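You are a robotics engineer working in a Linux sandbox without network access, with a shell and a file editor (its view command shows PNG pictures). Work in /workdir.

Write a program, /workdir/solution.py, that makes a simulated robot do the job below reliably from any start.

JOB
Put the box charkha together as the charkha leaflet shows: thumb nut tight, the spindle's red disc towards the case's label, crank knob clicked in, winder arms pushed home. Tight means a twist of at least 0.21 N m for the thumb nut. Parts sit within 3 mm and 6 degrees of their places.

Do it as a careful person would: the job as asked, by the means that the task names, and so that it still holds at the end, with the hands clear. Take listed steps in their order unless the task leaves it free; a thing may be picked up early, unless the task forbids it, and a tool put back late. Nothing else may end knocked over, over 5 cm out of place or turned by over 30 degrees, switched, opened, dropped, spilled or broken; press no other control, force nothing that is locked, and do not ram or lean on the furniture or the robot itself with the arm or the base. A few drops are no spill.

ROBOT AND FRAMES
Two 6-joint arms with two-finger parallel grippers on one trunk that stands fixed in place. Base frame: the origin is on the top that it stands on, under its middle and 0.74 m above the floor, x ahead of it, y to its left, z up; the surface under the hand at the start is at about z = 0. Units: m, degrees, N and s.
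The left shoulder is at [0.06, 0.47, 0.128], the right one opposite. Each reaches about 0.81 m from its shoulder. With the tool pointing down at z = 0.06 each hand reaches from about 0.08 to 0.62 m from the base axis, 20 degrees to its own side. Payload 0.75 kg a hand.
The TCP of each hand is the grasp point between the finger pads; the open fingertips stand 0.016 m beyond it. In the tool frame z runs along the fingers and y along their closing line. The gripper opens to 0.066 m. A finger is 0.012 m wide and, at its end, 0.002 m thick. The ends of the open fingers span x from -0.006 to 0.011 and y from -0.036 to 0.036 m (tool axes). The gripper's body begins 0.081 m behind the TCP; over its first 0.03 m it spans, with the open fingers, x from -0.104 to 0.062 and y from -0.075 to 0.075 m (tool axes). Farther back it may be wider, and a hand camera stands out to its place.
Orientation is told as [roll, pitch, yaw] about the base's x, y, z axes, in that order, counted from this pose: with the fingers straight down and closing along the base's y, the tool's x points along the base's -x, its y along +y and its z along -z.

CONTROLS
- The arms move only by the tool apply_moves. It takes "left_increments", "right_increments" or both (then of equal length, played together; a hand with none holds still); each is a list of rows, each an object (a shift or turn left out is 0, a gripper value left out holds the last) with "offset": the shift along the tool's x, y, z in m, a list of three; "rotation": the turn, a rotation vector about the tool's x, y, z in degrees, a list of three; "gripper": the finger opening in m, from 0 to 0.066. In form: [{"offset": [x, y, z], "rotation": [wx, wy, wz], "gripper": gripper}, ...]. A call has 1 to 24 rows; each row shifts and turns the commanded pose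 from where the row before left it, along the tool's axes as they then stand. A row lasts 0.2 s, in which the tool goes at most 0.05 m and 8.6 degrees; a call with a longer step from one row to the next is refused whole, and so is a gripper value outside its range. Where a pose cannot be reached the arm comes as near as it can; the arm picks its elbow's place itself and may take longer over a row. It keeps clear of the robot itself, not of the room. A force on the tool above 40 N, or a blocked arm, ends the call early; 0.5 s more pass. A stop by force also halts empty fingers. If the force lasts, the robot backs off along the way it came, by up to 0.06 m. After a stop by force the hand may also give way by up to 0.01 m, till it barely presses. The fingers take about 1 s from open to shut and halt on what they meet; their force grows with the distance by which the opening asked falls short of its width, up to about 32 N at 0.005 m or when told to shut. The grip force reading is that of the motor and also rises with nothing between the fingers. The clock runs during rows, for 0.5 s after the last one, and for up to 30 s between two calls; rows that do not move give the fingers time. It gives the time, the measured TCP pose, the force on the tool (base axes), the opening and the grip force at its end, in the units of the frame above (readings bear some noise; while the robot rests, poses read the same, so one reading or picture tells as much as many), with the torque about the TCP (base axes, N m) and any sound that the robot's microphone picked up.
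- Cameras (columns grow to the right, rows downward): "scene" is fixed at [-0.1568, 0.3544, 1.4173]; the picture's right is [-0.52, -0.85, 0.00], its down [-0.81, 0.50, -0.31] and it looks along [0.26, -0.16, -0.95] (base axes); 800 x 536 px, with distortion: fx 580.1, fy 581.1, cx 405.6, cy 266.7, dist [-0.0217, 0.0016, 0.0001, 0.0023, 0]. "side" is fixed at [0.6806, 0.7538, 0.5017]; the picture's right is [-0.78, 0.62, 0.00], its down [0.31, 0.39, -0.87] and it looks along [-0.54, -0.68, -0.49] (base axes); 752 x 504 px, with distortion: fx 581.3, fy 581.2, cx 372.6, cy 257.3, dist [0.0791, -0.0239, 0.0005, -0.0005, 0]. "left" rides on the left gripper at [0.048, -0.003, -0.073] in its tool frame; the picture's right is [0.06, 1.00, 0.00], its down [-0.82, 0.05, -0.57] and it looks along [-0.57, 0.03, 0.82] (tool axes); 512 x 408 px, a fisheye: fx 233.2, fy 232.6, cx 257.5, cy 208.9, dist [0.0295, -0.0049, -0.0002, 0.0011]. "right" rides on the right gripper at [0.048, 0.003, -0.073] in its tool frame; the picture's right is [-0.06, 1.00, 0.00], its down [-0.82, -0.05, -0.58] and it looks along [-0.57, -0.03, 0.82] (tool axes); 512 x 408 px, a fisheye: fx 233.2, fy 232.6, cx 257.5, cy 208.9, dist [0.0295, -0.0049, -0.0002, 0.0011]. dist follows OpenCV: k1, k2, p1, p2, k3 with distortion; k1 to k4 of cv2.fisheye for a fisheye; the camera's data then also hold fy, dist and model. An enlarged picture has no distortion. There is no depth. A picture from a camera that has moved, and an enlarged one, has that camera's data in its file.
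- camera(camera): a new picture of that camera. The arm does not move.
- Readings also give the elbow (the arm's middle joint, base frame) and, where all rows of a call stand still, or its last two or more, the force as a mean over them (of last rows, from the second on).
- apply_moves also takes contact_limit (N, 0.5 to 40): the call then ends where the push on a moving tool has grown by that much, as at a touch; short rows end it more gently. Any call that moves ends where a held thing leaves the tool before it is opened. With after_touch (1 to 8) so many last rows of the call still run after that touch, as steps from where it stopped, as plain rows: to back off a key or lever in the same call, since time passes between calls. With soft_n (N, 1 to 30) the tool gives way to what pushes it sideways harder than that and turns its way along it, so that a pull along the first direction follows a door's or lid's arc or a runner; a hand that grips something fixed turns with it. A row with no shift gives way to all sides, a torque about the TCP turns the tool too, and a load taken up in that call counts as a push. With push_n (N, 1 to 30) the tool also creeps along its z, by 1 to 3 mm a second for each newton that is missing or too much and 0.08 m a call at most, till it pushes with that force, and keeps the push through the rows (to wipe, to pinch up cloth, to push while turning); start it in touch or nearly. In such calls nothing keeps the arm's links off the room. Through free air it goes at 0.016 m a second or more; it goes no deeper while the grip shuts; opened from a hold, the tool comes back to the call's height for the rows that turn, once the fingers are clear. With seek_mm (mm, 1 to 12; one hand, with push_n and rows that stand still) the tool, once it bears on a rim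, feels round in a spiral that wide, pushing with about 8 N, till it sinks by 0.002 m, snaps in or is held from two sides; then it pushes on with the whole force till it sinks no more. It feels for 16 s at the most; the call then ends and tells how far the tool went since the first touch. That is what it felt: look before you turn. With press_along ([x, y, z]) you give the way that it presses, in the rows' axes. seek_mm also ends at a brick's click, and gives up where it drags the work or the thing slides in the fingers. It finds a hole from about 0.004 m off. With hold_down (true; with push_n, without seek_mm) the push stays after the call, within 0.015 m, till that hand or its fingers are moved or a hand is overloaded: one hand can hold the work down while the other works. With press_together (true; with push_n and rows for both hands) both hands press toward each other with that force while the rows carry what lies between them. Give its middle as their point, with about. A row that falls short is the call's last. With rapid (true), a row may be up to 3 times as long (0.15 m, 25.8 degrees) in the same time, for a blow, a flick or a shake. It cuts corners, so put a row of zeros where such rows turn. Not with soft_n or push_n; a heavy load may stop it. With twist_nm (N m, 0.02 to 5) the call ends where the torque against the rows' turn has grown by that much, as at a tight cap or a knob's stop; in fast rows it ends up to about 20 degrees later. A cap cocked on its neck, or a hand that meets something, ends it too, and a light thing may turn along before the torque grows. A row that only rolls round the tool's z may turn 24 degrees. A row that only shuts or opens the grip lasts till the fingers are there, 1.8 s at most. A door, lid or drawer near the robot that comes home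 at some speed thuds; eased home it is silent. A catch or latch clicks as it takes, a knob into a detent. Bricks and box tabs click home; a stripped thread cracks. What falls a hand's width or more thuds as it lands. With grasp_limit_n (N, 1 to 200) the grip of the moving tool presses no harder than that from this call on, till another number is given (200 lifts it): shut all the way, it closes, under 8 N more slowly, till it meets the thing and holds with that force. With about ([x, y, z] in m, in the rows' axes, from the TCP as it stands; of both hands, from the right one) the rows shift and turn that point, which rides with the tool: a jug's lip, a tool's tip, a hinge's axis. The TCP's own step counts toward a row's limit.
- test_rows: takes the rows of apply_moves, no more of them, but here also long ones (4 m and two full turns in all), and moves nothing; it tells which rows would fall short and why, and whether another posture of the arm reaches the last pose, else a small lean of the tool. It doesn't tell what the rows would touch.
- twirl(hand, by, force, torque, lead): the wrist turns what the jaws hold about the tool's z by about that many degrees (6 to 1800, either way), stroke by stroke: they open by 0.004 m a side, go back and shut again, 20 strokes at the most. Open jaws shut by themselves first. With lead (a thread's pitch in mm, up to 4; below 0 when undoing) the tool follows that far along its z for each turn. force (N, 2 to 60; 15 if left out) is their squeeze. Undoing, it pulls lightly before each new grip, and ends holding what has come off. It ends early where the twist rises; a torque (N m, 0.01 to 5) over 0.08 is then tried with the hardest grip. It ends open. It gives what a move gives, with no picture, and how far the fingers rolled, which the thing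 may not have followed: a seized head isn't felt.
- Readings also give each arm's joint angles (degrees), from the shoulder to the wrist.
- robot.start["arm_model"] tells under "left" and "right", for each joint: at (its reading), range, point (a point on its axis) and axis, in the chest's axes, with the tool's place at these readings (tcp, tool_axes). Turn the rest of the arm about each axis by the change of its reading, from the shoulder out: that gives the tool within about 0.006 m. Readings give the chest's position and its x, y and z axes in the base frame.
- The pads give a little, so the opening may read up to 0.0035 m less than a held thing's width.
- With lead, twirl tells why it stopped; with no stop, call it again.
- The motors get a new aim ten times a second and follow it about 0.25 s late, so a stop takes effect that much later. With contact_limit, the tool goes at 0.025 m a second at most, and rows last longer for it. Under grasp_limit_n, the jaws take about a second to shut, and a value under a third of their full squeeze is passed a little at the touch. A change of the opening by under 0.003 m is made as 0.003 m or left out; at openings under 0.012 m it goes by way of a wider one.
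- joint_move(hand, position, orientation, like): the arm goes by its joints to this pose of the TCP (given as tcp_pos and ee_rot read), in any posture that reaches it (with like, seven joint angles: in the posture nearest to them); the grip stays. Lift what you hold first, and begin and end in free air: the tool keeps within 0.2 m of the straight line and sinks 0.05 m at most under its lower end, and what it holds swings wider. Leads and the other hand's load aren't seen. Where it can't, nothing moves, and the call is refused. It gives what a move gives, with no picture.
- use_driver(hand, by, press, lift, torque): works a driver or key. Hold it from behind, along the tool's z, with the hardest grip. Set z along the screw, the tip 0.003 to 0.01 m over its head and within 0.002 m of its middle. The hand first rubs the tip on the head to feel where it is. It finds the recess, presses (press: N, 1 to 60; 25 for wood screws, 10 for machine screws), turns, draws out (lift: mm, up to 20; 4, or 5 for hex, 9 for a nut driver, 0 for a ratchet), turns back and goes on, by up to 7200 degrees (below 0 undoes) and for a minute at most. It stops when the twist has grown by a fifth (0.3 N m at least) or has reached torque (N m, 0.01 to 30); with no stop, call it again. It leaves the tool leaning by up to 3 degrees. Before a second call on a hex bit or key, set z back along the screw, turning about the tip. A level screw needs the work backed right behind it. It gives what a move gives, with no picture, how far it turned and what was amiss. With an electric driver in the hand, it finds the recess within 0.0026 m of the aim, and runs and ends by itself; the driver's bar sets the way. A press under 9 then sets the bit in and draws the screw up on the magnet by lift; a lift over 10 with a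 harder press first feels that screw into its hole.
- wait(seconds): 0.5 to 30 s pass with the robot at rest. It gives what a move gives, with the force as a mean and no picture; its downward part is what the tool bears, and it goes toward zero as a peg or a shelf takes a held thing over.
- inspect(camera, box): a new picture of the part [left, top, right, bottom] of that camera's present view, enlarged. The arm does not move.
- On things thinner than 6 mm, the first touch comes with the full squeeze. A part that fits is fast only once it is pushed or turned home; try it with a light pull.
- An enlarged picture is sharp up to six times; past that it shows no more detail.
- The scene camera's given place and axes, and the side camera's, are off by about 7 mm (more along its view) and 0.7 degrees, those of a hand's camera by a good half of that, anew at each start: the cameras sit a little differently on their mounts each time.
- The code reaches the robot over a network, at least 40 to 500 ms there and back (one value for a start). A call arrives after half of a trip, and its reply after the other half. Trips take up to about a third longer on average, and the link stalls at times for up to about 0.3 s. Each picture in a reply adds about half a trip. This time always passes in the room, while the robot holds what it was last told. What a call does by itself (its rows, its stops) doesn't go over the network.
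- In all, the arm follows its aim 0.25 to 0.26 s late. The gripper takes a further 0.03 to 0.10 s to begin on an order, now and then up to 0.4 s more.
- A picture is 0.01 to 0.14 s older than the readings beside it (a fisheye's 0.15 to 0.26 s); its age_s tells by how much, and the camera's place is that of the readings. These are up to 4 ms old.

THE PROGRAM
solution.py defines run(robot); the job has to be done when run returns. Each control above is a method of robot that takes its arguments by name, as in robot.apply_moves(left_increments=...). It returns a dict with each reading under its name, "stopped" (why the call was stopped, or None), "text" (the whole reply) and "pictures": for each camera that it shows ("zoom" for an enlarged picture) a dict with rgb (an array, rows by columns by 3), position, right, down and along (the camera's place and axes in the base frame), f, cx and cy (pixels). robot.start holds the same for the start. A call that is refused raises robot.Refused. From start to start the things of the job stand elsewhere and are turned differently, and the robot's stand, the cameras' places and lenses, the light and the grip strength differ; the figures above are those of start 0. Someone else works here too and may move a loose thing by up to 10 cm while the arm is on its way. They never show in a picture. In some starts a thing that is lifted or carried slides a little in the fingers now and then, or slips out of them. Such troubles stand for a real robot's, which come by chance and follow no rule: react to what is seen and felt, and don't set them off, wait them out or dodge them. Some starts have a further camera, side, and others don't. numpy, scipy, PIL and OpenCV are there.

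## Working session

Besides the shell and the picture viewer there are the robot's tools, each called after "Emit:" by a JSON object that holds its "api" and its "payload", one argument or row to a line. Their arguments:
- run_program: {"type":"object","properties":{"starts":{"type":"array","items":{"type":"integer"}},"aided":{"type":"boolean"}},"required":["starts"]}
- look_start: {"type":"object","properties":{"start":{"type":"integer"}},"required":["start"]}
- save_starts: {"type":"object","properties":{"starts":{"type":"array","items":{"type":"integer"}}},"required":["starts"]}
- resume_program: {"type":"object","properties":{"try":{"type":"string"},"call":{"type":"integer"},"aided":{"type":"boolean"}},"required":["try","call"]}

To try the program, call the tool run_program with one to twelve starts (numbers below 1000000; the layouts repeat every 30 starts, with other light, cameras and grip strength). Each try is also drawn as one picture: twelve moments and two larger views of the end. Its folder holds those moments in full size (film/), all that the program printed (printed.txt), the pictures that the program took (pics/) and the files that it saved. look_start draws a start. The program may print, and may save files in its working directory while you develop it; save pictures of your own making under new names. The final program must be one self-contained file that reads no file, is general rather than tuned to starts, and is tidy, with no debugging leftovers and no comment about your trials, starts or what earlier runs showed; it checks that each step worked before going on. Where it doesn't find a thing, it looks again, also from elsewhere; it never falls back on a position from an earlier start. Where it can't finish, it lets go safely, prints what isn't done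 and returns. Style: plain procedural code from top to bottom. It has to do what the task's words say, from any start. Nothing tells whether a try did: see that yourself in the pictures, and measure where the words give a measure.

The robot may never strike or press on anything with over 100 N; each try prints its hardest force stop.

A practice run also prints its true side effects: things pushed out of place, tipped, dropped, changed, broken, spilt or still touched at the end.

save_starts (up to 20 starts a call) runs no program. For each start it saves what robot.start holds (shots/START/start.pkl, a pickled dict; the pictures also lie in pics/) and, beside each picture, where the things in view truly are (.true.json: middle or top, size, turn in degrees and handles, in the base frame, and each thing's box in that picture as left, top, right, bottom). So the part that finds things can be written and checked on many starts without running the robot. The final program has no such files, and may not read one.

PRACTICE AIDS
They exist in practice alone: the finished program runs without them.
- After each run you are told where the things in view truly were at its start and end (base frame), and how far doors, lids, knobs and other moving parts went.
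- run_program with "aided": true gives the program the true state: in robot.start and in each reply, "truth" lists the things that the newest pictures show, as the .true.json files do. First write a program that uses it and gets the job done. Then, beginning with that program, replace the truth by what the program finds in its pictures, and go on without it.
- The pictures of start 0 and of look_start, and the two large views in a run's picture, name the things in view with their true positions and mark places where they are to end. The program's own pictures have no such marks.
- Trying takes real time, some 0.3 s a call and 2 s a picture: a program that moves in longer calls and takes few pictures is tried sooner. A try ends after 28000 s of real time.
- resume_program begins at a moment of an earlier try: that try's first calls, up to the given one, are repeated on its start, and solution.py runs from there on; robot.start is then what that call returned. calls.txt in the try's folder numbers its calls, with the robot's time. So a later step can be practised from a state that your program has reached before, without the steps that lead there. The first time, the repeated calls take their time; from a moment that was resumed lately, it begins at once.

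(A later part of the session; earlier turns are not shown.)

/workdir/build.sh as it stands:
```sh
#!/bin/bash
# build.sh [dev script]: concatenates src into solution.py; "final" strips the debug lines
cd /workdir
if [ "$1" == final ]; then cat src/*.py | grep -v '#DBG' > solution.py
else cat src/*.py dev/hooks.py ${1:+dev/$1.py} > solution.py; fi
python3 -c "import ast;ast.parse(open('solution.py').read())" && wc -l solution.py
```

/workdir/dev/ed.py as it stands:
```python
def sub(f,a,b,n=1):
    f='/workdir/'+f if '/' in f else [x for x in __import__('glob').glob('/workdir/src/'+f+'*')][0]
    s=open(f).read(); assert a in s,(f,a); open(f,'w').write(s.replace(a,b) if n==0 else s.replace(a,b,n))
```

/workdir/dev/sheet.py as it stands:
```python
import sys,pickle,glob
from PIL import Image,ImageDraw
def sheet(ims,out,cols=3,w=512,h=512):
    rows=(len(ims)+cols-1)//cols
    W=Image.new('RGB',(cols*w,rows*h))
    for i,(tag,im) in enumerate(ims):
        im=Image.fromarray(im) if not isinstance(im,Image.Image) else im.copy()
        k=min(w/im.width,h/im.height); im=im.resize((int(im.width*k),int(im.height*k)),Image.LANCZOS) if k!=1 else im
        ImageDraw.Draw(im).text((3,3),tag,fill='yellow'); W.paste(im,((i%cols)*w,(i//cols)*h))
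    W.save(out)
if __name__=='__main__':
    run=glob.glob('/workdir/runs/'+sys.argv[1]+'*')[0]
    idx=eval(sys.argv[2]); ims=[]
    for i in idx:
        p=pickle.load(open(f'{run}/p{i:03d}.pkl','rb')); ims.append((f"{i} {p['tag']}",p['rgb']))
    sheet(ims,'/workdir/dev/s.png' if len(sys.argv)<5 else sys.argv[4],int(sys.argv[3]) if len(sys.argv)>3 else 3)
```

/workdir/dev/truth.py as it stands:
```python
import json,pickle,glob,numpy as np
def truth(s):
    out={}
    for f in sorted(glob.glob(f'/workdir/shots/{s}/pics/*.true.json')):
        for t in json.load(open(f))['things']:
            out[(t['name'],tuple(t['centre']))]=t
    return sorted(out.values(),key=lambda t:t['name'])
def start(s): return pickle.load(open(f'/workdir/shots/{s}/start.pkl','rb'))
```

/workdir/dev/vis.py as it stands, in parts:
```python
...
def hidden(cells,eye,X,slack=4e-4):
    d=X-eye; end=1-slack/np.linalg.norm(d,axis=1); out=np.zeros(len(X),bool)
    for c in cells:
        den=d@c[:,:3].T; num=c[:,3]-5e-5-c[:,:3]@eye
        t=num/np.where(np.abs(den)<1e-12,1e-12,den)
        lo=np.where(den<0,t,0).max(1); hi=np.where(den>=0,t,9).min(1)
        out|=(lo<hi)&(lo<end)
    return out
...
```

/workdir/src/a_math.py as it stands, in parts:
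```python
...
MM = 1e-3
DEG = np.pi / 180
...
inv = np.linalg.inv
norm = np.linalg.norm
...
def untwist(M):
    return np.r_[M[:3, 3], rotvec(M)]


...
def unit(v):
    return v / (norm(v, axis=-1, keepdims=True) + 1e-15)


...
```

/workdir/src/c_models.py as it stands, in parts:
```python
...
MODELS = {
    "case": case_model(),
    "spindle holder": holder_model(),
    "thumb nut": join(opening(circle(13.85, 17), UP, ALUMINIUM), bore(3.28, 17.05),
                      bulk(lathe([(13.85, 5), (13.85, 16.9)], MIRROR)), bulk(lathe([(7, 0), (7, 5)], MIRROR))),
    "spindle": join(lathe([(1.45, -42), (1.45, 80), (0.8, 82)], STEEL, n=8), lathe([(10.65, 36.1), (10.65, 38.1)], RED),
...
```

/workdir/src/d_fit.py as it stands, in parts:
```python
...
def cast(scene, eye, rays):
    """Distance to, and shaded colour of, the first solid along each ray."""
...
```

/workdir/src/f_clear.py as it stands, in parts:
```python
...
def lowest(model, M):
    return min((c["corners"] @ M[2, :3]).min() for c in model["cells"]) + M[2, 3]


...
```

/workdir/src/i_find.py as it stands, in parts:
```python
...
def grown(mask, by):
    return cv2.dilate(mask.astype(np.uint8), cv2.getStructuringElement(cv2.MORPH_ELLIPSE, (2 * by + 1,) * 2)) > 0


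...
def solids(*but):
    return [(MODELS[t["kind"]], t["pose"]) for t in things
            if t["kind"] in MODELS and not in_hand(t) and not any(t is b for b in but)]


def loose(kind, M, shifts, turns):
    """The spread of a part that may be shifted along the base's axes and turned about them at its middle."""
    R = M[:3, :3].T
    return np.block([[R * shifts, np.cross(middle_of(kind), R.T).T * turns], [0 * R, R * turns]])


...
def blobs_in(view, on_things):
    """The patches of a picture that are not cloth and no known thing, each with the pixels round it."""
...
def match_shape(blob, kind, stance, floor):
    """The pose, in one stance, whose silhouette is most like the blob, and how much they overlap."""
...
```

```bash
cd /workdir; cat src/n_steps.py; cat dev/hooks.py
```

```text
# ---------------------------------------------------------------- the steps of the leaflet

NUT_AIM, NUT_ENOUGH, NUT_TIGHT = 0.31, 0.255, 0.21
STRAIGHT = np.eye(3)


def seats_for(kind):
    """Where the leaflet has the parts of a kind."""
    case = the("case")
    if kind == "spindle holder":
        return [seat(case, STRAIGHT, (STUD_X - HOLDER_HOLE, 0, FLOOR), STUD_TOP - FLOOR, tip=(HOLDER_HOLE, 0, 0))]
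    if kind == "thumb nut":
        return [seat(case, STRAIGHT, (STUD_X, 0, FLOOR + 12), STUD_TOP - FLOOR - 12)]
    if kind == "spindle":
        return [seat(the("spindle holder"), rot_x(np.pi / 2), (NOTCH_X, 0, 35.3), 17)]
    if kind == "brass bush":
        return [seat(case, STRAIGHT, (x, 0, FLOOR), top - FLOOR) for x, top in ((TALL_X, TALL_TOP), (SHORT_X, SHORT_TOP))]
    if kind == "small wheel":
        return [seat(case, STRAIGHT, (TALL_X, 0, FLOOR + 12), TALL_TOP - FLOOR - 12)]
    if kind == "large wheel":
        return [seat(case, rot_z(-50 * DEG), (SHORT_X, 0, FLOOR + 12), SHORT_TOP - FLOOR - 12, keep_turn=3)]
    if kind == "crank knob":
        return [seat(the("large wheel"), STRAIGHT, (CRANK_X, 0, DISC_TOP - 10), 10)]
    if kind == "winder hub":
        return [seat(case, STRAIGHT, (TALL_X, 0, FLOOR + 52), TALL_TOP - FLOOR - 52)]
    return sockets(the("winder hub"))


def sockets(hub):
    return [seat(hub, R, R @ (51.7, 0, SOCKET_Z - 6), 17.3, R[:, 0], (-44, 0, 6))
            for R in (rot_z(k * np.pi / 2) for k in range(4))]


def free_seats(kind):
    taken = [t["seat"]["local"][:3, 3] for t in of_kind(kind) if t["fitted"]]
    return [s for s in seats_for(kind) if all(norm(s["local"][:3, 3] - p) > 0.02 for p in taken)]


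def look_for_hole():
    wheel = the("large wheel")
    middle, seen = wheel["pose"][:3, 3], False
    for arm, distance in ((arm, distance) for arm in nearest_arms(middle) for distance in (0.2, 0.26)):
        if look_at(arm, middle, distance):
            rest(arm)
            view = close_up(arm, "large wheel", wheel["pose"])
            score, M = fit_part(wheel, wheel["pose"], [view], (3, 3, 1), (0.3, 0.3, 0.1))
            if score > SURE:
                seen = True
                relocate(wheel, M)
                if find_hole(wheel, view):
                    return
            elif not wheel["fitted"]:
                break
    if not seen and not wheel["fitted"]:
        forget(wheel)
    if not seen or wheel["fitted"]:
        raise Trouble("the large wheel and its hole are not to be seen")


def make_room():
    """Move those winder arms to a free place that would be hard to get at under the finished winder."""
    hub = {"kind": "winder hub", "pose": seats_for("winder hub")[0]["pose"]}
    winder = [apply(hub["pose"], skin_of("winder hub")), *[apply(s["pose"], skin_of("winder arm")) for s in sockets(hub)]]
    for thing in of_kind("winder arm"):
        if "seat" not in thing and not thing["failed"]:
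            now = site(thing, [spot(thing["pose"])])
            later = dict(now, points=np.vstack([now["points"], *winder]), known={})
            if cheapest(every_hold(thing), later)[0] > min(cheapest(every_hold(thing), now)[0] + 0.7, 5):
                take(thing, sockets(hub), direct=False)


def begun(kind):
    """The nut or the knob, if it stands straight on its seat but is not fast yet."""
    for thing in of_kind(kind):
        if "seat" in thing and (kind == "thumb nut" or kind == "crank knob" and thing["tries"] < 2):
            off = inv(on_base(thing["seat"])["pose"]) @ thing["pose"]
            if norm(off[:2, 3]) < 4 * MM and off[2, 3] < 9 * MM and tilt_of(off) < 6 * DEG:
                thing["tries"] += 1
                return thing


def fit_one(kind):
    """Fit one part of this kind, or go on with one that is begun, and see that it sits."""
    thing = begun(kind)
    if thing and kind == "crank knob":
        return check_seated(finish_knob(thing), thing)
    if thing:
        arm, M, s = take_nut_anew(thing)
    else:
        if kind in ("large wheel", "crank knob"):
            look_for_hole()
        if kind == "winder hub":
            make_room()
        arm = fetch(kind, free_seats(kind))
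        mark("fetched " + kind)  #DBG
        thing = arm["held"]
        thing["snug"] = False
        M, s = slip_on(arm, free_seats(kind))
    drive_home = {"thumb nut": tighten if thing["snug"] else run_down, "crank knob": click_home, "winder arm": push_home}
    try:
        drive_home.get(kind, slide_home)(arm, M, s)
    except Trouble as trouble:
        report(trouble)
    let_go(arm)
    check_seated(arm, thing)
    mark("fitted " + kind)  #DBG


def report(trouble):
    print("Mishap:", trouble)
    note("TROUBLE", trouble); mark("trouble")  #DBG


def complete(kind):
    """Fit all parts of a kind, setting things right and trying again after a mishap."""
    for _ in range(8 + 2 * KIT[kind]):
        if not free_seats(kind):
            return
        try:
            clear_hands()
            if doubted():
                find_case_again()
            if kind in missing_kinds():
                hunt(kind)
            fit_one(kind)
        except Trouble as trouble:
            report(trouble)
    if free_seats(kind):
        raise Trouble("the %s cannot be fitted" % kind)


def all_still_sit():
    """Look once more at the parts that later steps could have shifted."""
    for kind in ("spindle", "crank knob", "winder arm"):
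        middle = apply(the(kind)["seat"]["base"]["pose"], (0, 0, 30 * MM))
        for thing in of_kind(kind):
            try:
                for view in look_down(middle, 0.2):
                    check_seated(arms[view["arm"]], thing)
            except Trouble as trouble:
                report(trouble)
    return not any(free_seats(kind) for kind in ORDER)


def leave():
    """Put down what is held and take both hands out of the way."""
    for step in (clear_hands, clear_hands, *[lambda arm=arm: park(arm) for arm in arms.values() if not arm["parked"]]):
        try:
            step()
        except Trouble as trouble:
            report(trouble)


ORDER = ["spindle holder", "thumb nut", "spindle", "brass bush", "small wheel", "large wheel", "crank knob",
         "winder hub", "winder arm"]


def run(robot):
    set_up_arms(robot)
    try:
        survey()
        mark("surveyed")  #DBG
        for _ in range(3):
            for kind in ORDER:
                complete(kind)
            if all_still_sit():
                break
    except Trouble as trouble:
        report(trouble)
    leave()
    left = [kind for kind in ORDER if sum(t["fitted"] for t in of_kind(kind)) < KIT[kind]]
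    left += ["thumb nut tight" for nut in of_kind("thumb nut") if max(nut.get("twists", [0])) < NUT_TIGHT]
    print("Not done: " + ", ".join(left) if left else "The charkha is put together.")


# ---- development hooks
import pickle as _pk, time as _tm
_LOG = {"n": 0, "t0": _tm.time(), "views": [], "calls": 0}
def note(*a):
    with np.printoptions(precision=2, suppress=True, linewidth=200):
        t = " ".join(("%.2f" % x if isinstance(x, float) else str(x)) for x in a)
    open("log.txt", "a").write("[p%d %.0fs c%d] %s\n" % (_LOG["n"], _tm.time() - _LOG["t0"], _LOG["calls"], t))
def keep(view):
    view["n"] = _LOG["n"]; _LOG["n"] += 1
    arm = arms[view["arm"]]
    rec = {k: v for k, v in view.items() if k != "rgb"} | dict(errors=arm["errors"].copy(), mount=arm["mount"].copy(), shoulder=arm["shoulder"],
        things=[(t["kind"], t["pose"].copy(), t["fitted"]) for t in things if not in_hand(t) and t["kind"] in MODELS], call=_LOG["calls"],
        held=arm["held"] and (arm["held"]["kind"], arm["held"]["grip"].copy()))
    _pk.dump(rec, open("views.pks", "ab"))
def record(tag, kind, start, M, score, views, spread):
    _pk.dump(dict(tag=tag, kind=kind, start=start, M=M, score=score, views=[v["n"] for v in views], spread=spread), open("fits.pks", "ab"))
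def mark(name):
    _pk.dump(({n: {k: v for k, v in a.items() if k not in ("robot", "rays")} for n, a in arms.items()}, things), open("ck_%d.pkl" % _LOG["calls"], "wb"))
    note("MARK", name, "cpu %.0f" % _tm.process_time())
def restore(robot, path):
    A, T = _pk.load(open(path, "rb"))
    arms.clear(); arms.update(A); things[:] = T
    for a in arms.values():
        a["robot"] = robot; a["rays"] = pixel_rays(a["lens"])
    take_readings(robot.wait(seconds=0.5))
class Counting:
    def __init__(s, r): s._r = r; s.start = r.start; s.Refused = r.Refused
    def __getattr__(s, n):
        f = getattr(s._r, n)
        def g(**k):
            _LOG["calls"] += 1
            try: r = f(**k)
            except Exception as e:
                open("replies.txt", "a").write("## %d %s REFUSED %s\n" % (_LOG["calls"], n, e)); raise
            if n not in ("camera", "inspect"):
                open("replies.txt", "a").write("## %d %s %s\n%s\n" % (_LOG["calls"], n, {a: (len(b) if "incre" in a else b) for a, b in k.items()}, r["text"]))
            _LOG["last"] = r
            return r
        return g
```

```bash
cd /workdir; cat src/a_math.py src/b_solids.py src/e_arm.py
```

```text
"""Put the box charkha together, part by part, in the order of its leaflet.

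The hand cameras do all the measuring: 3D models of the parts, the case and the
fingers are fitted to the edges in their pictures.
"""
from functools import lru_cache

import numpy as np
import cv2
from scipy.optimize import least_squares
from scipy.spatial import ConvexHull, cKDTree
from scipy.spatial.transform import Rotation

MM = 1e-3
DEG = np.pi / 180
UP = np.array([0.0, 0.0, 1.0])
inv = np.linalg.inv
norm = np.linalg.norm


# ---------------------------------------------------------------- poses

def rot_x(a):
    c, s = np.cos(a), np.sin(a)
    return np.array([[1, 0, 0], [0, c, -s], [0, s, c]])


def rot_y(a):
    c, s = np.cos(a), np.sin(a)
    return np.array([[c, 0, s], [0, 1, 0], [-s, 0, c]])


def rot_z(a):
    c, s = np.cos(a), np.sin(a)
    return np.array([[c, -s, 0], [s, c, 0], [0, 0, 1]])


def rot(vector):
    return cv2.Rodrigues(np.asarray(vector, float))[0]


def rotvec(R):
    return Rotation.from_matrix(R[:3, :3]).as_rotvec()


def pose(R=np.eye(3), p=(0, 0, 0)):
    M = np.eye(4)
    M[:3, :3] = R
    M[:3, 3] = p
    return M


def shift(x, y, z):
    return pose(p=(x, y, z))


def twist(x):
    """Pose from a shift and a rotation vector."""
    return pose(rot(x[3:6]), x[:3])


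def untwist(M):
    return np.r_[M[:3, 3], rotvec(M)]


def apply(M, X):
    return np.asarray(X) @ M[:3, :3].T + M[:3, 3]


def unit(v):
    return v / (norm(v, axis=-1, keepdims=True) + 1e-15)


def wrap(a, period=2 * np.pi):
    return (a + period / 2) % period - period / 2


def bearing(degrees):
    return np.cos(degrees * DEG), np.sin(degrees * DEG), 0


def heading(v):
    return np.arctan2(v[1], v[0])


def tilt_of(M):
    return np.arccos(np.clip(M[2, 2], -1, 1))


def turn_onto(a, b):
    """The shortest rotation that takes the direction a to the direction b."""
    axis = np.cross(a, b)
    return rot(unit(axis) * np.arctan2(norm(axis), np.dot(a, b)))


def about(point, R):
    """A rotation about a point."""
    return pose(R, point - R @ point)


def upright(p, yaw=0.0):
    return pose(rot_z(yaw), p)


# ---------------------------------------------------------------- solid models (sizes in mm)

def cell(normals, points, corners, colour):
    """A convex piece of a model: its planes, bounding sphere and colour."""
    corners = corners.reshape(-1, 3)
    middle = (corners.min(0) + corners.max(0)) / 2
    return {"planes": np.c_[normals, (normals * points).sum(1)], "corners": corners, "middle": middle,
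            "radius": norm(corners - middle, axis=1).max(), "colour": np.r_[colour, 0.0][:4]}


def loft(rings, colour):
    """A solid through parallel convex polygons. An edge is its two ends and its two face normals."""
    V = np.asarray(rings, float) * MM
    cap = unit(np.cross(V[0], np.roll(V[0], -1, 0)).sum(0))
    if cap @ (V[-1].mean(0) - V[0].mean(0)) < 0:
        V, cap = V[:, ::-1], -cap
    W = np.roll(V, -1, 1)
    n = unit(np.cross(W[1:] - V[:-1], V[1:] - W[:-1]))
    caps = np.tile(cap, (1, V.shape[1], 1))
    bands = np.concatenate([-caps, n, caps])
    edges = np.concatenate([np.stack([V, W, bands[:-1], bands[1:]], 2).reshape(-1, 4, 3),
                            np.stack([V[:-1], V[1:], n, np.roll(n, 1, 1)], 2).reshape(-1, 4, 3)])
    cells = [cell(np.vstack([n[k], -cap, cap]), np.vstack([V[k], V[k, 0], V[k + 1, 0]]), V[k:k + 2], colour)
             for k in range(len(V) - 1) if (V[k + 1, 0] - V[k, 0]) @ cap > 1e-6]
    return {"edges": edges, "cells": cells}


def rect(x0, x1, y0, y1, z):
    return [(x0, y0, z), (x1, y0, z), (x1, y1, z), (x0, y1, z)]


def circle(r, z, x=0.0, y=0.0, n=32):
    a = np.arange(n) * 2 * np.pi / n
    r = r * (1 + (np.pi / n) ** 2 / 3)
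    return np.c_[x + r * np.cos(a), y + r * np.sin(a), np.full(n, z)]


def box(x0, x1, y0, y1, z0, z1, colour):
    return loft([rect(x0, x1, y0, y1, z0), rect(x0, x1, y0, y1, z1)], colour)


def lathe(profile, colour, x=0.0, y=0.0, n=32):
    return loft([circle(r, z, x, y, n) for r, z in profile], colour)


def bulk(model):
    """The model as something that only hides what lies behind it."""
    return {"edges": model["edges"][:0], "cells": model["cells"]}


def opening(ring, normal, colour):
    """A hole's mouth, as a dark patch on a face."""
    ring, normal = np.asarray(ring, float), np.asarray(normal, float)
    patch = loft([ring - 0.1 * normal, ring + 0.02 * normal], colour)
    return {"edges": patch["edges"][len(ring):2 * len(ring)], "cells": patch["cells"]}


def join(*models):
    return {"edges": np.concatenate([m["edges"] for m in models]), "cells": sum((m["cells"] for m in models), [])}


def skin(model, gap=4 * MM):
    """Points all over a model's surface, about so far apart."""
    points = []
    for c in model["cells"]:
        low, high = c["corners"].reshape(2, -1, 1, 3)
        outlines = [low, high]
        for ring in (low, high):
            outlines += list(np.linspace(ring, ring.mean(0), 2 + int(norm(ring - ring.mean(0), axis=2).max() / gap)))
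        outlines += list(np.linspace(low, high, 2 + int(norm(high - low, axis=2).max() / gap)))
        for ring in outlines:
            side = np.roll(ring, 1, 0) - ring
            along = np.linspace(0, 1, 1 + int(norm(side, axis=2).max() / gap), endpoint=False)
            points.append((ring + along[:, None] * side).reshape(-1, 3))
    points = np.vstack(points)
    return points[np.unique(np.round(points / gap), axis=0, return_index=True)[1]]


def placed(model, M):
    R, p = M[:3, :3], M[:3, 3]
    edges = model["edges"] @ R.T
    edges[:, :2] += p
    cells = []
    for c in model["cells"]:
        n = c["planes"][:, :3] @ R.T
        cells.append(dict(c, planes=np.c_[n, c["planes"][:, 3] + n @ p], corners=apply(M, c["corners"]),
                          middle=apply(M, c["middle"])))
    return {"edges": edges, "cells": cells}


# ---------------------------------------------------------------- the arms

DOWN = np.diag([-1.0, 1.0, -1.0])
UPPER_ARM, FOREARM, HAND = np.array([0.05955, 0, 0.3]), 0.3, 0.1997
LOWEST = np.radians([-76, -100, 19, -165, 10, -173])
HIGHEST = np.radians([76, 69, 172, 165, 124, 173])
LEEWAY = np.radians([2, 2, 11, 5, 3, 6])
OPEN, EMPTY = 66, 1.5

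arms = {}
sounds = []


class Trouble(Exception):
    """An attempt at a step did not work out."""


def links(arm, q):
    """The elbow, the wrist and the tool's pose for the joint angles q."""
    R = rot_z(q[0]) @ rot_y(q[1])
    elbow = arm["shoulder"] + R @ UPPER_ARM
    R = R @ rot_y(q[2])
    wrist = elbow + R[:, 2] * FOREARM
    R = R @ rot_z(q[3]) @ rot_y(q[4]) @ rot_z(q[5])
    return elbow, wrist, pose(R, wrist + R[:, 2] * HAND)


def joint_angles(arm, M):
    w = M[:3, 3] - M[:3, 2] * HAND - arm["shoulder"]
    d, upper, crank = norm(w), norm(UPPER_ARM), np.arctan2(UPPER_ARM[0], UPPER_ARM[2])
    bend = np.arccos(max(-1, min(1, (d * d - upper ** 2 - FOREARM ** 2) / (2 * upper * FOREARM))))
    lean = np.arctan2(np.hypot(w[0], w[1]), w[2]) - np.arctan2(FOREARM * np.sin(bend), upper + FOREARM * np.cos(bend))
    W = (rot_z(heading(w)) @ rot_y(lean + bend)).T @ M[:3, :3]
    return np.array([heading(w), lean - crank, bend + crank, np.arctan2(W[1, 2], W[0, 2]),
                     np.arccos(max(-1, min(1, W[2, 2]))), np.arctan2(W[2, 1], -W[2, 0])])


def tool_pose(arm, q=None):
    """Where the tool truly is when the joints read q, by the arm's calibration."""
    return shift(*arm["errors"][6:]) @ links(arm, (arm["q"] if q is None else q) + arm["errors"][:6])[2]


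def aim(arm, M):
    """The joint readings at which the tool truly is at M."""
    return joint_angles(arm, shift(*-arm["errors"][6:]) @ M) - arm["errors"][:6]


def in_range(q, spare=0.0):
    return bool((q > LOWEST + spare * LEEWAY).all() and (q < HIGHEST - spare * LEEWAY).all())


def droop(q):
    """How far each joint's command lies from the middle of the band in which its friction holds it."""
    return np.radians([0, -0.6 - np.sin(q[1] + 0.2), -0.48 * np.sin(q[1] + q[2]), 0, 0, 0])


def friction(q):
    """How far each joint trails its command while it turns."""
    return np.radians([0.33, 0.55 + 0.3 * abs(np.sin(q[1] + 0.2)), 0.42, 0.14, 0.18, 0.28])


def take_readings(reply):
    for name, arm in arms.items():
        R = Rotation.from_euler("xyz", reply[name + "_ee_rot"], degrees=True).as_matrix()
        arm["q"] = joint_angles(arm, pose(R @ DOWN, reply[name + "_tcp_pos"]))
        arm["width"] = reply[name + "_grip_width"] / MM
        arm["force"], arm["torque"] = np.array(reply[name + "_contact_force"]), np.array(reply[name + "_ft_torque"])
    sounds.extend(line for line in reply.get("text", "").split("\n") if line.startswith("heard"))
    return reply


def set_up_arms(robot):
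    arms.clear()
    for name in ("left", "right"):
        shoulder = np.add(robot.start["arm_model"][name]["point"][1], robot.start["chest position"])
        arms[name] = {"name": name, "robot": robot, "shoulder": shoulder, "errors": np.zeros(9), "trim": np.zeros(6),
                      "opening": OPEN, "held": None, "parked": False, "sightings": [], "idle twists": [0.07]}
    take_readings(robot.start)
    for name, arm in arms.items():
        arm["lens"] = dict(robot.start["pictures"][name])
        arm["mount"], arm["rays"] = inv(tool_pose(arm)) @ camera_pose(arm["lens"]), pixel_rays(arm["lens"])
        lose_command(arm)


def lose_command(arm):
    """After a stop of either hand the commanded pose is the measured one, but only roughly so."""
    arm["command"], arm["exact"] = arm["q"], False


def renew_command(arm):
    """In free air, set the commanded pose anew if it is known only roughly."""
    if arm["exact"]:
        return
    q = np.clip(arm["q"] + droop(arm["q"]), LOWEST, HIGHEST)
    M = links(arm, q)[2]
    try:
        take_readings(arm["robot"].joint_move(
            hand=arm["name"], position=M[:3, 3].tolist(),
            orientation=Rotation.from_matrix(M[:3, :3] @ DOWN).as_euler("xyz", degrees=True).tolist()))
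        arm["command"], arm["exact"] = q, True
    except arm["robot"].Refused:
        pass


def play(arm, commands, **options):
    """Take the commanded joint angles through these values, a row each or more. Returns the last reply."""
    rows, last = [], arm["command"]
    for command in commands:
        count = 1
        while True:
            poses = [links(arm, q)[2] for q in np.linspace(last, command, count + 1)]
            steps = [untwist(inv(A) @ B) for A, B in zip(poses, poses[1:])]
            if all(norm(s[:3]) < 0.045 and norm(s[3:]) < 8.4 * DEG for s in steps):
                break
            count += 1 + count // 8
        rows += [{"offset": s[:3].tolist(), "rotation": np.degrees(s[3:]).tolist()} for s in steps]
        last = command
    if arm["opening"] != arm.get("told"):
        rows[len(rows) > 1]["gripper"] = arm["opening"] * MM
        arm["told"] = arm["opening"]
    for k in range(0, len(rows), 24):
        reply = take_readings(arm["robot"].apply_moves(**{arm["name"] + "_increments": rows[k:k + 24]}, **options))
        if reply["stopped"] or "out of reach" in reply["text"]:
            lose_command(arm)
            note("cut short", arm["name"], reply["stopped"], [t for t in reply["text"].split("\n") if "reach" in t])  #DBG
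            reply["stopped"] = reply["stopped"] or "out of reach"
            return reply
    arm["command"] = last
    if "push_n" in options:
        lose_command(arm)
    return reply


def follow(arm, path, **options):
    """Lead the joints along a path of readings, allowing for their droop and friction."""
    commands = []
    for before, q in zip([arm["q"], *path], path):
        step = q - before
        way = np.clip(step / (0.06 * np.abs(step).max() + 1e-9), -1, 1)
        commands.append(q + droop(q) + arm["trim"] + way * friction(q))
    return play(arm, commands + commands[-1:], **options)


def slide(arm, goal, step=0.02, start=None, **options):
    """Move the tool in a straight line."""
    start = tool_pose(arm) if start is None else start
    way, turn = goal[:3, 3] - start[:3, 3], rotvec(inv(start) @ goal)
    count = int(max(norm(way) / step, norm(turn) / (8 * DEG))) + 1
    path = [aim(arm, pose(start[:3, :3] @ rot(turn * s), start[:3, 3] + way * s))
            for s in np.arange(1, count + 1) / count]
    if not all(in_range(q) for q in path):
        raise Trouble("a straight move is out of reach")
    return follow(arm, path, **options)


def move(arm, goal, step=0.02, start=None):
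    """The same, where nothing should be in the way."""
    stopped = slide(arm, goal, step, start)["stopped"]
    if stopped:
        raise Trouble("the %s hand was stopped (%s)" % (arm["name"], stopped))


def approach(arm, goal, way, beyond=0.0):
    """Draw back, then run up to the goal along way, and so far past it, with every joint turning one way."""
    q = aim(arm, goal)
    run_up = aim(arm, shift(*-way * 10 * MM) @ goal) - q
    run_up = np.where(np.abs(run_up) < 0.5 * DEG, np.where(run_up < 0, -0.5, 0.5) * DEG, run_up)
    path = [q + run_up * s for s in (1, 1, 0.7, 0.4, 0.15, 0)]
    path += [aim(arm, shift(*way * d) @ goal) for d in np.linspace(0, beyond, 1 + int(beyond / (2 * MM)))[1:]]
    if not all(in_range(q) for q in path):
        raise Trouble("the place is out of reach")
    stopped = follow(arm, path)["stopped"]
    if stopped:
        raise Trouble("the %s hand was stopped (%s)" % (arm["name"], stopped))


def settle(arm, goal, way, tolerance):
    """Approach the goal again and again, trimming the command, until the joints' friction leaves the tool in line."""
    q = aim(arm, goal)
    for attempt in range(4):
        approach(arm, goal, way)
        off = tool_pose(arm)[:3, 3] - goal[:3, 3]
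        aside, turned = norm(off - way * (off @ way)), norm(rotvec(inv(goal) @ tool_pose(arm)))
        note("    settle", off / MM, turned / DEG, (arm["q"] - q) / DEG)  #DBG
        gain = 0.8 if norm(off) > 2.5 * MM else 1 / (attempt + 2)
        arm["trim"] = np.clip(arm["trim"] + gain * (q - arm["q"]), -2 * DEG, 2 * DEG)
        if max(aside, 0.07 * turned, abs(off @ way) / 2) < tolerance * (1.5 if attempt > 1 else 1):
            return


def roll(arm, angle, pace=22 * DEG, **options):
    """Turn the wrist alone. Returns why it was stopped, or None."""
    count = int(abs(angle) / pace) + 1
    rows = [{"rotation": [0, 0, float(angle / count / DEG)]}] * count
    reply = take_readings(arm["robot"].apply_moves(**{arm["name"] + "_increments": rows}, **options))
    arm["command"] = arm["command"] + angle * np.eye(6)[5]
    if reply["stopped"]:
        lose_command(arm)
    return reply["stopped"]


def rest(arm, seconds=0.5):
    return take_readings(arm["robot"].wait(seconds=seconds))


def set_fingers(arm, width, slack=True):
    """Open or shut the fingers; with the arm slack, it does not spring when they let go."""
    arm["opening"] = width
    return play(arm, [arm["q"] + droop(arm["q"]) if slack and arm["exact"] else arm["command"]] * 2)
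```

```bash
cd /workdir; cat src/f_clear.py src/g_look.py; sed -n 95,151p src/c_models.py; cat dev/t_hunt.py dev/ed.py dev/lg.sh
```

```text
# ---------------------------------------------------------------- keeping clear of things

things = []
last_seen = {}
false_alarms = []


def add_thing(kind, M, **more):
    things.append({"kind": kind, "pose": M, "fitted": False, "tries": 0, "failed": [], **more})
    return things[-1]


def of_kind(kind):
    return [t for t in things if t["kind"] == kind]


def the(kind):
    return of_kind(kind)[0]


def forget(thing):
    last_seen[thing["kind"]] = apply(thing["pose"], middle_of(thing["kind"]))
    things[:] = [t for t in things if t is not thing]


def dismiss(thing):
    """Forget a thing that was not as it seemed; a find at the same place must be surer from now on."""
    forget(thing)
    false_alarms.append(last_seen[thing["kind"]])


def relocate(thing, M):
    """Set a thing's pose, and take along all that sits on it."""
    change = M @ inv(thing["pose"])
    for other in things:
        if "seat" in other and other["seat"]["base"] is thing:
            relocate(other, change @ other["pose"])
    thing["pose"] = M


def doubted():
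    """Whether the case may have been moved."""
    return any(case.get("doubted") for case in of_kind("case"))


def in_hand(thing):
    return any(arm["held"] is thing for arm in arms.values())


def obstacles(*but):
    """Surface points of all that stands on the table."""
    return np.vstack([apply(t["pose"], t["points"] if "points" in t else skin_of(t["kind"])) for t in things
                      if not in_hand(t) and not any(t is b for b in but)]).astype(np.float32)


def gap_to(model, M, points, most=0.03):
    """How far a model at M keeps from the points, up to most."""
    points = points[(np.abs(points - M[:3, 3]) < 0.27).all(1)]
    local, gap = (points - M[:3, 3]) @ M[:3, :3], most
    for c in model["cells"]:
        near = local[(np.abs(local - c["middle"]) < c["radius"] + most).all(1)]
        if len(near):
            gap = min(gap, (near @ c["planes"][:, :3].T - c["planes"][:, 3]).max(1).min())
    return gap


def lowest(model, M):
    return min((c["corners"] @ M[2, :3]).min() for c in model["cells"]) + M[2, 3]


def arm_gap(arm, q, opening, points, load=None):
    """How far the hand, with its load, and the forearm keep from the points, the table and the upper arm."""
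    elbow, wrist, _ = links(arm, q)
    M = tool_pose(arm, q)
    hand = gripper(round(opening))
    gap = min(gap_to(hand, M, points), lowest(hand, M) + 6 * MM,
              gap_to(hand, M, np.linspace(arm["shoulder"], elbow, 12), 0.07) - 0.04)
    high = points[points[:, 2] > min(elbow[2], wrist[2]) - 0.08]
    if len(high):
        along = np.clip((high - elbow) @ (wrist - elbow) / FOREARM ** 2, 0, 1)
        gap = min(gap, norm(high - elbow - along[:, None] * (wrist - elbow), axis=1).min() - 0.045)
    if load:
        model, M = MODELS[load["kind"]], M @ load["grip"]
        gap = min(gap, gap_to(model, M, points), lowest(model, M))
    return gap


def raised(arm, M, height):
    """Joint angles with the tool at that height over M, drawn towards the shoulder if it cannot reach."""
    inward = unit((arm["shoulder"] - M[:3, 3]) * (1, 1, 0))
    rise = max(0, height - M[2, 3])
    for pull in np.linspace(0, 1.2 * rise, 9):
        q = aim(arm, shift(*(inward * pull + UP * rise)) @ M)
        if in_range(q, 0.3):
            return q


def spaced(arm, a, b, gap):
    """Joint angles on the way from a to b, with the hand moving about so far from one to the next."""
    A, B = tool_pose(arm, a), tool_pose(arm, b)
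    way = norm(A[:3, 3] - B[:3, 3]) + 0.12 * np.abs(b - a)[3:].max()
    return list(np.linspace(a, b, int(way / gap) + 2)[1:])


def route(arm, goal):
    """The lowest way to the goal, up, across and down, that keeps well clear of everything."""
    points, here, end = obstacles(), tool_pose(arm), aim(arm, goal)

    def gap(q):
        return arm_gap(arm, q, max(arm["width"], arm["opening"]), points, arm["held"])

    least = min(gap(arm["q"]), gap(end), 4 * MM) - 2 * MM
    for height in (0, 0.07, 0.1, 0.13, 0.16, 0.2, 0.25, 0.31)[5 * doubted():]:
        first, last = raised(arm, here, height), raised(arm, goal, height)
        if first is None or last is None:
            continue
        up, down = spaced(arm, arm["q"], first, 0.02), spaced(arm, last, end, 0.02)
        if all(gap(q) > 14 * MM for q in [first, *spaced(arm, first, last, 0.015)]) and all(
                gap(q) > least for q in up + down):
            return [*up, first, last, last, *down] if height else [end]


def travel(arm, goal):
    """Take the tool to the goal through free air."""
    for other in arms.values():
        if other is not arm and not other["parked"]:
            park(other)
    if arm["parked"]:
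        lose_command(arm)
        renew_command(arm)
    arm["parked"] = False
    go(arm, goal)


def go(arm, goal):
    path = route(arm, goal) if in_range(aim(arm, goal)) else None
    if path is None:
        raise Trouble("there is no clear way for the %s hand" % arm["name"])
    arm["trim"] = np.zeros(6)
    stopped = follow(arm, path)["stopped"]
    if stopped:
        raise Trouble("the %s hand was stopped on its way (%s)" % (arm["name"], stopped))
    renew_command(arm)


def park(arm):
    side = np.sign(arm["shoulder"][1])
    go(arm, pose(rot_z(-0.3 * side) @ DOWN, (0.3, 0.45 * side, 0.27)))
    arm["parked"] = True


# ---------------------------------------------------------------- looking

def camera_pose(picture):
    U, _, V = np.linalg.svd(np.c_[picture["right"], picture["down"], picture["along"]])
    return pose(U @ V, picture["position"])


def aimed(view):
    """The view, with the camera's pose by the arm's present calibration."""
    arm = arms[view["arm"]]
    view["tool"] = tool_pose(arm, view["q"])
    view["pose"] = view["tool"] @ arm["mount"]
    view["hiders"] = [(model, view["tool"] @ M) for model, M in view["hand"]]
    return view


def take_picture(arm, points=None, margin=14):
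    """A picture by the hand's camera; given points, an enlarged one of what lies round them."""
    if points is None:
        reply = arm["robot"].camera(camera=arm["name"])
    else:
        u = pixels(arm["lens"], apply(inv(tool_pose(arm) @ arm["mount"]), points))
        half = float(np.clip((u.max(0) - u.min(0)).max() / 2 + margin, 72, 150))
        x, y = np.clip((u.max(0) + u.min(0)) / 2, half, (512 - half, 408 - half)).tolist()
        reply = arm["robot"].inspect(camera=arm["name"], box=[x - half, y - half, x + half, y + half])
    view = dict(next(iter(reply["pictures"].values())), arm=arm["name"], q=arm["q"], width=arm["width"])
    keep(view)  #DBG
    view["hand"] = [(seen_fingers(round(arm["width"])), np.eye(4))]
    if arm["held"]:
        view["hand"].append((MODELS[arm["held"]["kind"]], arm["held"]["grip"]))
    return aimed(view)


def viewpoints(arm, target, distance, way=-UP, yaws=range(0, 360, 30)):
    """Tool poses from which the camera has a free view of the target, the likeliest first."""
    sight = DOWN @ unit(np.array([-0.12, 0, 1]))
    ways = [way] + [rot(lean * DEG * unit(np.cross(way, (np.cos(a), np.sin(a), 0.01)))) @ way
                    for lean in (12, 24, 36, 48) for a in np.arange(8) * np.pi / 4]
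    found = []
    for w in ways:
        for yaw in yaws:
            R = turn_onto(rot_z(yaw * DEG) @ sight, w) @ rot_z(yaw * DEG) @ DOWN
            M = pose(R, target - w * distance - R @ arm["mount"][:3, 3])
            q = aim(arm, M)
            if in_range(q, 1.5):
                found.append((np.arccos(min(1, w @ way)) + 0.05 * np.abs(q - arm["q"]).sum(), len(found), M, q))
    points = obstacles()
    return (M for _, _, M, q in sorted(found) if arm_gap(arm, q, OPEN, points, arm["held"]) > 20 * MM)


def nearest_arms(point):
    return sorted(arms.values(), key=lambda arm: abs(norm(arm["shoulder"] - point) - 0.38))


def look_at(arm, target, distance, **more):
    """Go and take a picture of the target, or return None if the hand cannot get there."""
    for _, M in zip(range(3), viewpoints(arm, target, distance, **more)):
        try:
            travel(arm, M)
        except Trouble:
            continue
        return take_picture(arm)


    return skin_of(kind).mean(0) * ((0, 0, 1) if kind in ROUND else 1)


def alike(kind, a, b):
    """Whether a part stands in the same way with either of these directions of its own frame up."""
    if kind in REVERSIBLE:
        return abs(abs(a[2]) - abs(b[2])) < 0.1
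    return abs(a[2] - b[2]) < 0.1 if kind in SPINNING else a @ b > 0.96


def end_for_end(kind, M):
    return about(apply(M, middle_of(kind)) if kind == "crank knob" else M[:3, 3], rot_z(np.pi)) @ M


@lru_cache(None)
def details_of(kind):
    """A model's short edges alone: they tell its ends apart."""
    edges = MODELS[kind]["edges"]
    return dict(MODELS[kind], edges=edges[norm(edges[:, 1] - edges[:, 0], axis=1) < 30 * MM])


@lru_cache(None)
def stances(kind):
    """The poses in which a part can lie on a flat top, its middle over the origin; the usual one first."""
    planes = ConvexHull(np.vstack([c["corners"] for c in MODELS[kind]["cells"]])).equations
    down, height = planes[:, :3], -(planes[:, :3] @ middle_of(kind) + planes[:, 3])
    steady = (height / np.maximum(down @ down.T, 1e-9)).min(1) > height - 1e-6
    upright_first = down[:, 2] < -0.999 if kind not in ("crank knob", "spindle") else 0
    found = []
    for k in np.argsort(height - upright_first):
        if steady[k] and height[k] < 2.4 * height.min() and not any(alike(kind, -down[k], M[2, :3]) for M in found):
            R = turn_onto(down[k], -UP) if down[k, 2] < 0.999 else rot_x(np.pi)
            found.append(pose(R, UP * height[k] - R @ middle_of(kind)))
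    return found


def finger(side, g):
    return loft([rect(-20.3, 17.8, side * (g / 2 + 5.1), side * (g / 2 + 25.2), -35),
                 rect(-1.9, 8, side * g / 2, side * (g / 2 + 1.5), 15.9)], BLACK)


@lru_cache(64)
def seen_fingers(g):
    """The fingers at an opening of g mm as the hand camera sees them, in the tool's frame."""
    return join(*[dict(finger(s, g), edges=finger(s, g)["edges"][4:]) for s in (1, -1)],
                *[bulk(box(-30, 28, s * (g / 2 + 5), s * (g / 2 + 70), -68, -27, BLACK)) for s in (1, -1)])


@lru_cache(64)
def gripper(g):
    """The room that the hand takes at an opening of g mm, with some to spare round its body."""
    return join(*[finger(s, g) for s in (1, -1)],
                *[box(-26, 24, s * (g / 2 + 4), s * (g / 2 + 44), -81, -30, BLACK) for s in (1, -1)],
                box(-110, 67, -80, 80, -150, -76, BLACK), box(28, 68, -22, 22, -81, -66, BLACK),
                box(-40, 40, -40, 40, -240, -150, BLACK))


# t_hunt.py RUN "[pics]" kind : run the finder on recorded views
from lib import *
def scene(run,ns,drop=None):
    V,F=load(run); arms.clear(); things.clear()
    for v in V[:28]:
        if v.get('model')=='fisheye' and v['arm'] not in arms: arms[v['arm']]={'name':v['arm'],'rays':pixel_rays(ready(v)),'held':None}
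    for n,a in arms.items(): learn_cloth(a,[ready(v) for v in V[:24] if v['arm']==n and v.get('model')=='fisheye' and v['pose' if 0 else 'width']>60][-8:])
    vs=[ready(V[n]) for n in ns]
    for k,P,f in vs[0]['things']:
        if k!=drop: add_thing(k,P)
    return vs
if __name__=='__main__':
    vs=scene(sys.argv[1],eval(sys.argv[2]),sys.argv[3]); ims=[]
    for v in vs:
        odd,hid,dark=odd_pixels(v,True); im=v['rgb'].copy(); im[hid]//=2; im[odd]=im[odd]//2+np.uint8([0,127,0]); ims.append((str(v['n']),im))
        print(v['n'],len(blobs_in(v,True)))
    t=time.time()
    if len(sys.argv)>4:
        for sc,k,M in find_parts(vs,[sys.argv[3]],True): print('%.2f'%sc,M[:3,3]*1000,tilt_of(M)/DEG)
    print(time.time()-t)
    sheet(ims,'s.png',min(3,len(ims)),640,510)
def sub(f,a,b,n=1):
    f='/workdir/'+f if '/' in f else [x for x in __import__('glob').glob('/workdir/src/'+f+'*')][0]
    s=open(f).read(); assert a in s,(f,a); open(f,'w').write(s.replace(a,b) if n==0 else s.replace(a,b,n))
#!/bin/bash
# lg.sh RUN from-pattern count [exclude]
awk -v p="$2" '$0 ~ p {f=1} f' /workdir/runs/$1/log.txt | grep -vE "${4:-settle|MARK}" | head -${3:-40} | sed 's/np.float64//g; s/ [0-9]*s c/ c/; s/  */ /g' | cut -c1-150
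```

```bash
cd /workdir/dev; cat > e1.py <<'EOF'
from ed import sub
sub('k_', '''        return sum(a is arm and norm(untwist(inv(h["grip"]) @ hold["grip"]) / np.repeat((0.02, 10 * DEG), 3)) < 1
                   for a, h in thing["failed"])''', '''        return sum(name == arm["name"] and norm(untwist(inv(grip) @ hold["grip"]) / np.repeat((0.02, 10 * DEG), 3)) < 1
                   for name, grip in thing["failed"])''')
sub('l_', 'thing["failed"].append((arm, hold))', 'thing["failed"].append((arm["name"], hold["grip"]))')
sub('i_', '''        mask, cut = (labels[part] == k) & odd[part], hidden[part]
        rim = grown(mask, 1) & ~mask
        told = ~(cut | dark[part])[::step, ::step]
        blob = {"view": view, "rays": rays[part][::step, ::step][told] @ view["pose"][:3, :3].T,
                "mask": mask[::step, ::step][told], "cut": cut[rim].mean(), "shade": np.median(view["shade"][part][mask], 0)}
        if 45 < area < 30000 and blob["cut"] < 0.5 and blob["mask"].sum() > 20:
            blob["middle"] = unit(blob["rays"][blob["mask"]].mean(0))
            if blob["middle"][2] < -0.55:
                found.append(blob)
    return found
''', '''        mask, told = (labels[part] == k) & odd[part], ~(hidden | dark)[part][::step, ::step]
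        if 45 < area < 30000 and mask[::step, ::step][told].sum() > 20:
            blob = {"view": view, "rays": rays[part][::step, ::step][told] @ view["pose"][:3, :3].T,
                    "mask": mask[::step, ::step][told], "cut": hidden[part][grown(mask, 1) & ~mask].mean(),
                    "shade": np.median(view["shade"][part][mask], 0)}
            blob["middle"] = unit(blob["rays"][blob["mask"]].mean(0))
            if blob["cut"] < 0.5 and blob["middle"][2] < -0.55:
                found.append(blob)
    return found


def floor_under(blob):
    """The height of what a blob is seen against."""
    eye, rays = blob["view"]["pose"][:3, 3], blob["rays"][blob["mask"]]
    return np.percentile(np.maximum(0, eye[2] + rays[:, 2] * np.minimum(cast(solids(), eye, rays)[0], 9)), 25)
''')
sub('i_', '''    others = solids()
    for turn in (8 * DEG, 2 * DEG):
        spread = loose(kind, M, np.array([2.5, 2.5, 0.3]) * MM, np.array([0.002, 0.002, turn]))
''', '''    others, lean = solids(), 4 * DEG if lowest(MODELS[kind], M) > MM and kind != "spindle" else 0.002
    for turn in (8 * DEG, 2 * DEG):
        spread = loose(kind, M, np.array([2.5, 2.5, 0.25 + 25 * lean]) * MM, np.array([lean, lean, turn]))
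''')
sub('i_', 'for b in blobs_in(v))', 'for b in blobs_in(v, any_stance))')
sub('i_', '''        guesses = [(*match_shape(blob, kind, stance, 0), kind) for''', '''        floor = floor_under(blob)
        guesses = [(*match_shape(blob, kind, stance, floor), kind) for''')
EOF
python3 e1.py; cd ..; ./build.sh x_full; cd dev; python3 t_hunt.py 027_start63 "[42,43,44]" "thumb nut" go; cat lib.py | head -40
```

```text
2468 solution.py
42 3
43 4
44 3
0.96 [262.83  23.16  16.77] 0.10458277131099238
0.34712719917297363
import glob,pickle,sys,json,time,os
exec(compile(''.join(open(f).read() for f in sorted(glob.glob('/workdir/src/*.py'))),'src','exec'))
from PIL import Image
from sheet import sheet
np.set_printoptions(precision=2,suppress=True,linewidth=200)
def note(*a): print(*[('%.2f'%x if isinstance(x,float) else x) for x in a])
def keep(v): pass
def rundir(r): return glob.glob(f'/workdir/runs/{r}')[0]
def views_of(run,idx=None):
    d=rundir(run); V=pickle.load(open(d+'/views.pkl','rb'))
    F=[f for f in sorted(glob.glob(d+'/pics/*.png')) if not os.path.basename(f).startswith('000_')]
    F=F[len(F)-len(V):] if len(F)>len(V)+1 else F
    out=[]
    for k in (range(len(V)) if idx is None else idx):
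        V[k]['rgb']=np.array(Image.open(F[k]).convert('RGB')); out.append(V[k])
    return out
def draw(v,items,others=(),scale=1,gamma=.8):
    im=cv2.resize((255*(v['rgb']/255.)**gamma).astype(np.uint8),None,fx=scale,fy=scale,interpolation=cv2.INTER_CUBIC)
    for k,(m,M) in enumerate(items):
        s=outline(m,M,v,[o for j,o in enumerate(items) if j!=k]+list(others),4/scale,1500)
        for p in (pixels(v,apply(inv(v['pose'])@M,s['X']))+.5)*scale-.5:
            x,y=int(round(p[0])),int(round(p[1])); im[y,x:x+2]=[(0,255,0),(0,255,255),(255,0,255)][k%3]
    return im
from truth import truth,start as start_of
def fake(run):
    V=views_of(run); arms.clear(); things.clear()
    for v in V:
        if v['arm'] not in arms and v.get('model')=='fisheye':
            arms[v['arm']]={'name':v['arm'],'shoulder':v['shoulder'],'errors':v['errors'].copy(),'mount':v['mount'],'sightings':[],'held':None,'rays':pixel_rays(v),'q':v['q'],'trim':np.zeros(6),'width':66,'opening':66}
    for v in V:
        v.setdefault('hand',[(seen_fingers(round(v['width'])),np.eye(4))]); aimed(v)
    return V
CASE={1:(.3,.18),6:(.3,.08)}
def true_case(s):
    c=[t for t in truth(s%30) if 'case' in t['name']]
    return upright([*(c[0]['centre'][:2] if c else CASE[s%30]),0],-np.pi/2)
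S13=[0,1,6,9,14,15,17,21,26,29]
def calibrated(s):
    V=fake(f'013_start{s}'); E,C=pickle.load(open('/workdir/dev/cal13.pkl','rb'))[s]
    for h,(e,m) in E.items(): arms[h]['errors']=e; arms[h]['mount']=m
```

```bash
cd /workdir; grep -n "TROUBLE\|swing\|SEATED winder\|plan winder" runs/027_start62/log.txt | cut -c1-170; cat runs/027_start62/printed.txt | tail -30 | cut -c1-200
```

```text
259:[p129 1529s c426]   swing 18.38
260:[p129 1536s c427]   swing 8.61
261:[p129 1541s c428]   swing 0.23
267:[p132 1562s c435] plan winder hub 0.02 left goal width 50 depth 0.00 least 3.00 tilt 0.01
284:[p141 1653s c463] SEATED winder hub 0.90 [-1.04 -0.37 -1.44] [ 0.04 -0.82  0.04]
286:[p141 1662s c470] plan winder arm 4.04 left [0.42 0.13 0.  ] width 8 depth 0.45 least 3.00 tilt 37.50
292:[p143 1703s c481] TROUBLE there is no clear way for the left hand
298:[p145 1763s c493] plan winder arm 0.19 left goal width 12.20 depth 0.15 least 3.00 tilt 0.19
320:[p156 1864s c521]   swing 0.47
324:[p159 1882s c527] SEATED winder arm 0.85 [-2.33  0.   -0.56] [ 0.05  0.22 -0.36]
326:[p159 1885s c527] plan winder arm 0.18 left goal width 12.20 depth 0.15 least 3.00 tilt 0.00
348:[p170 1978s c555]   swing 1.02
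356:[p173 1991s c561] SEATED winder arm 0.86 [-0.9  -0.   -1.77] [-0.21  3.58 -0.41]
358:[p173 1994s c561] plan winder arm 0.27 left goal width 12.20 depth 0.15 least 3.00 tilt 7.50
380:[p184 2090s c591]   swing 2.02
381:[p184 2094s c592]   swing -0.20
385:[p187 2106s c598] SEATED winder arm 0.80 [-2.51  0.   -0.46] [-0.01  0.16  0.15]
387:[p187 2109s c598] plan winder arm 0.66 left goal width 12.20 depth 0.27 least 3.00 tilt 15.00
428:[p210 2258s c649] SEATED winder arm 0.93 [-1.75 -0.   -0.78] [ 0.31  0.31 -0.98]
441:[p222 2314s c671] SEATED winder arm 0.84 [-1.14 -0.   -0.07] [-0.18  0.14 -0.15]
445:[p226 2327s c677] SEATED winder arm 0.74 [-1.05  0.   -0.32] [ 0.18  0.28 -0.48]
449:[p230 2339s c683] SEATED winder arm 0.82 [-1.56 -0.   -0.23] [0.02 0.17 0.2 ]
453:[p234 2351s c689] SEATED winder arm 0.87 [ 0.34  0.   -0.19] [ 0.12  0.06 -0.96]
Mishap: there is no clear way for the left hand
The charkha is put together.
```

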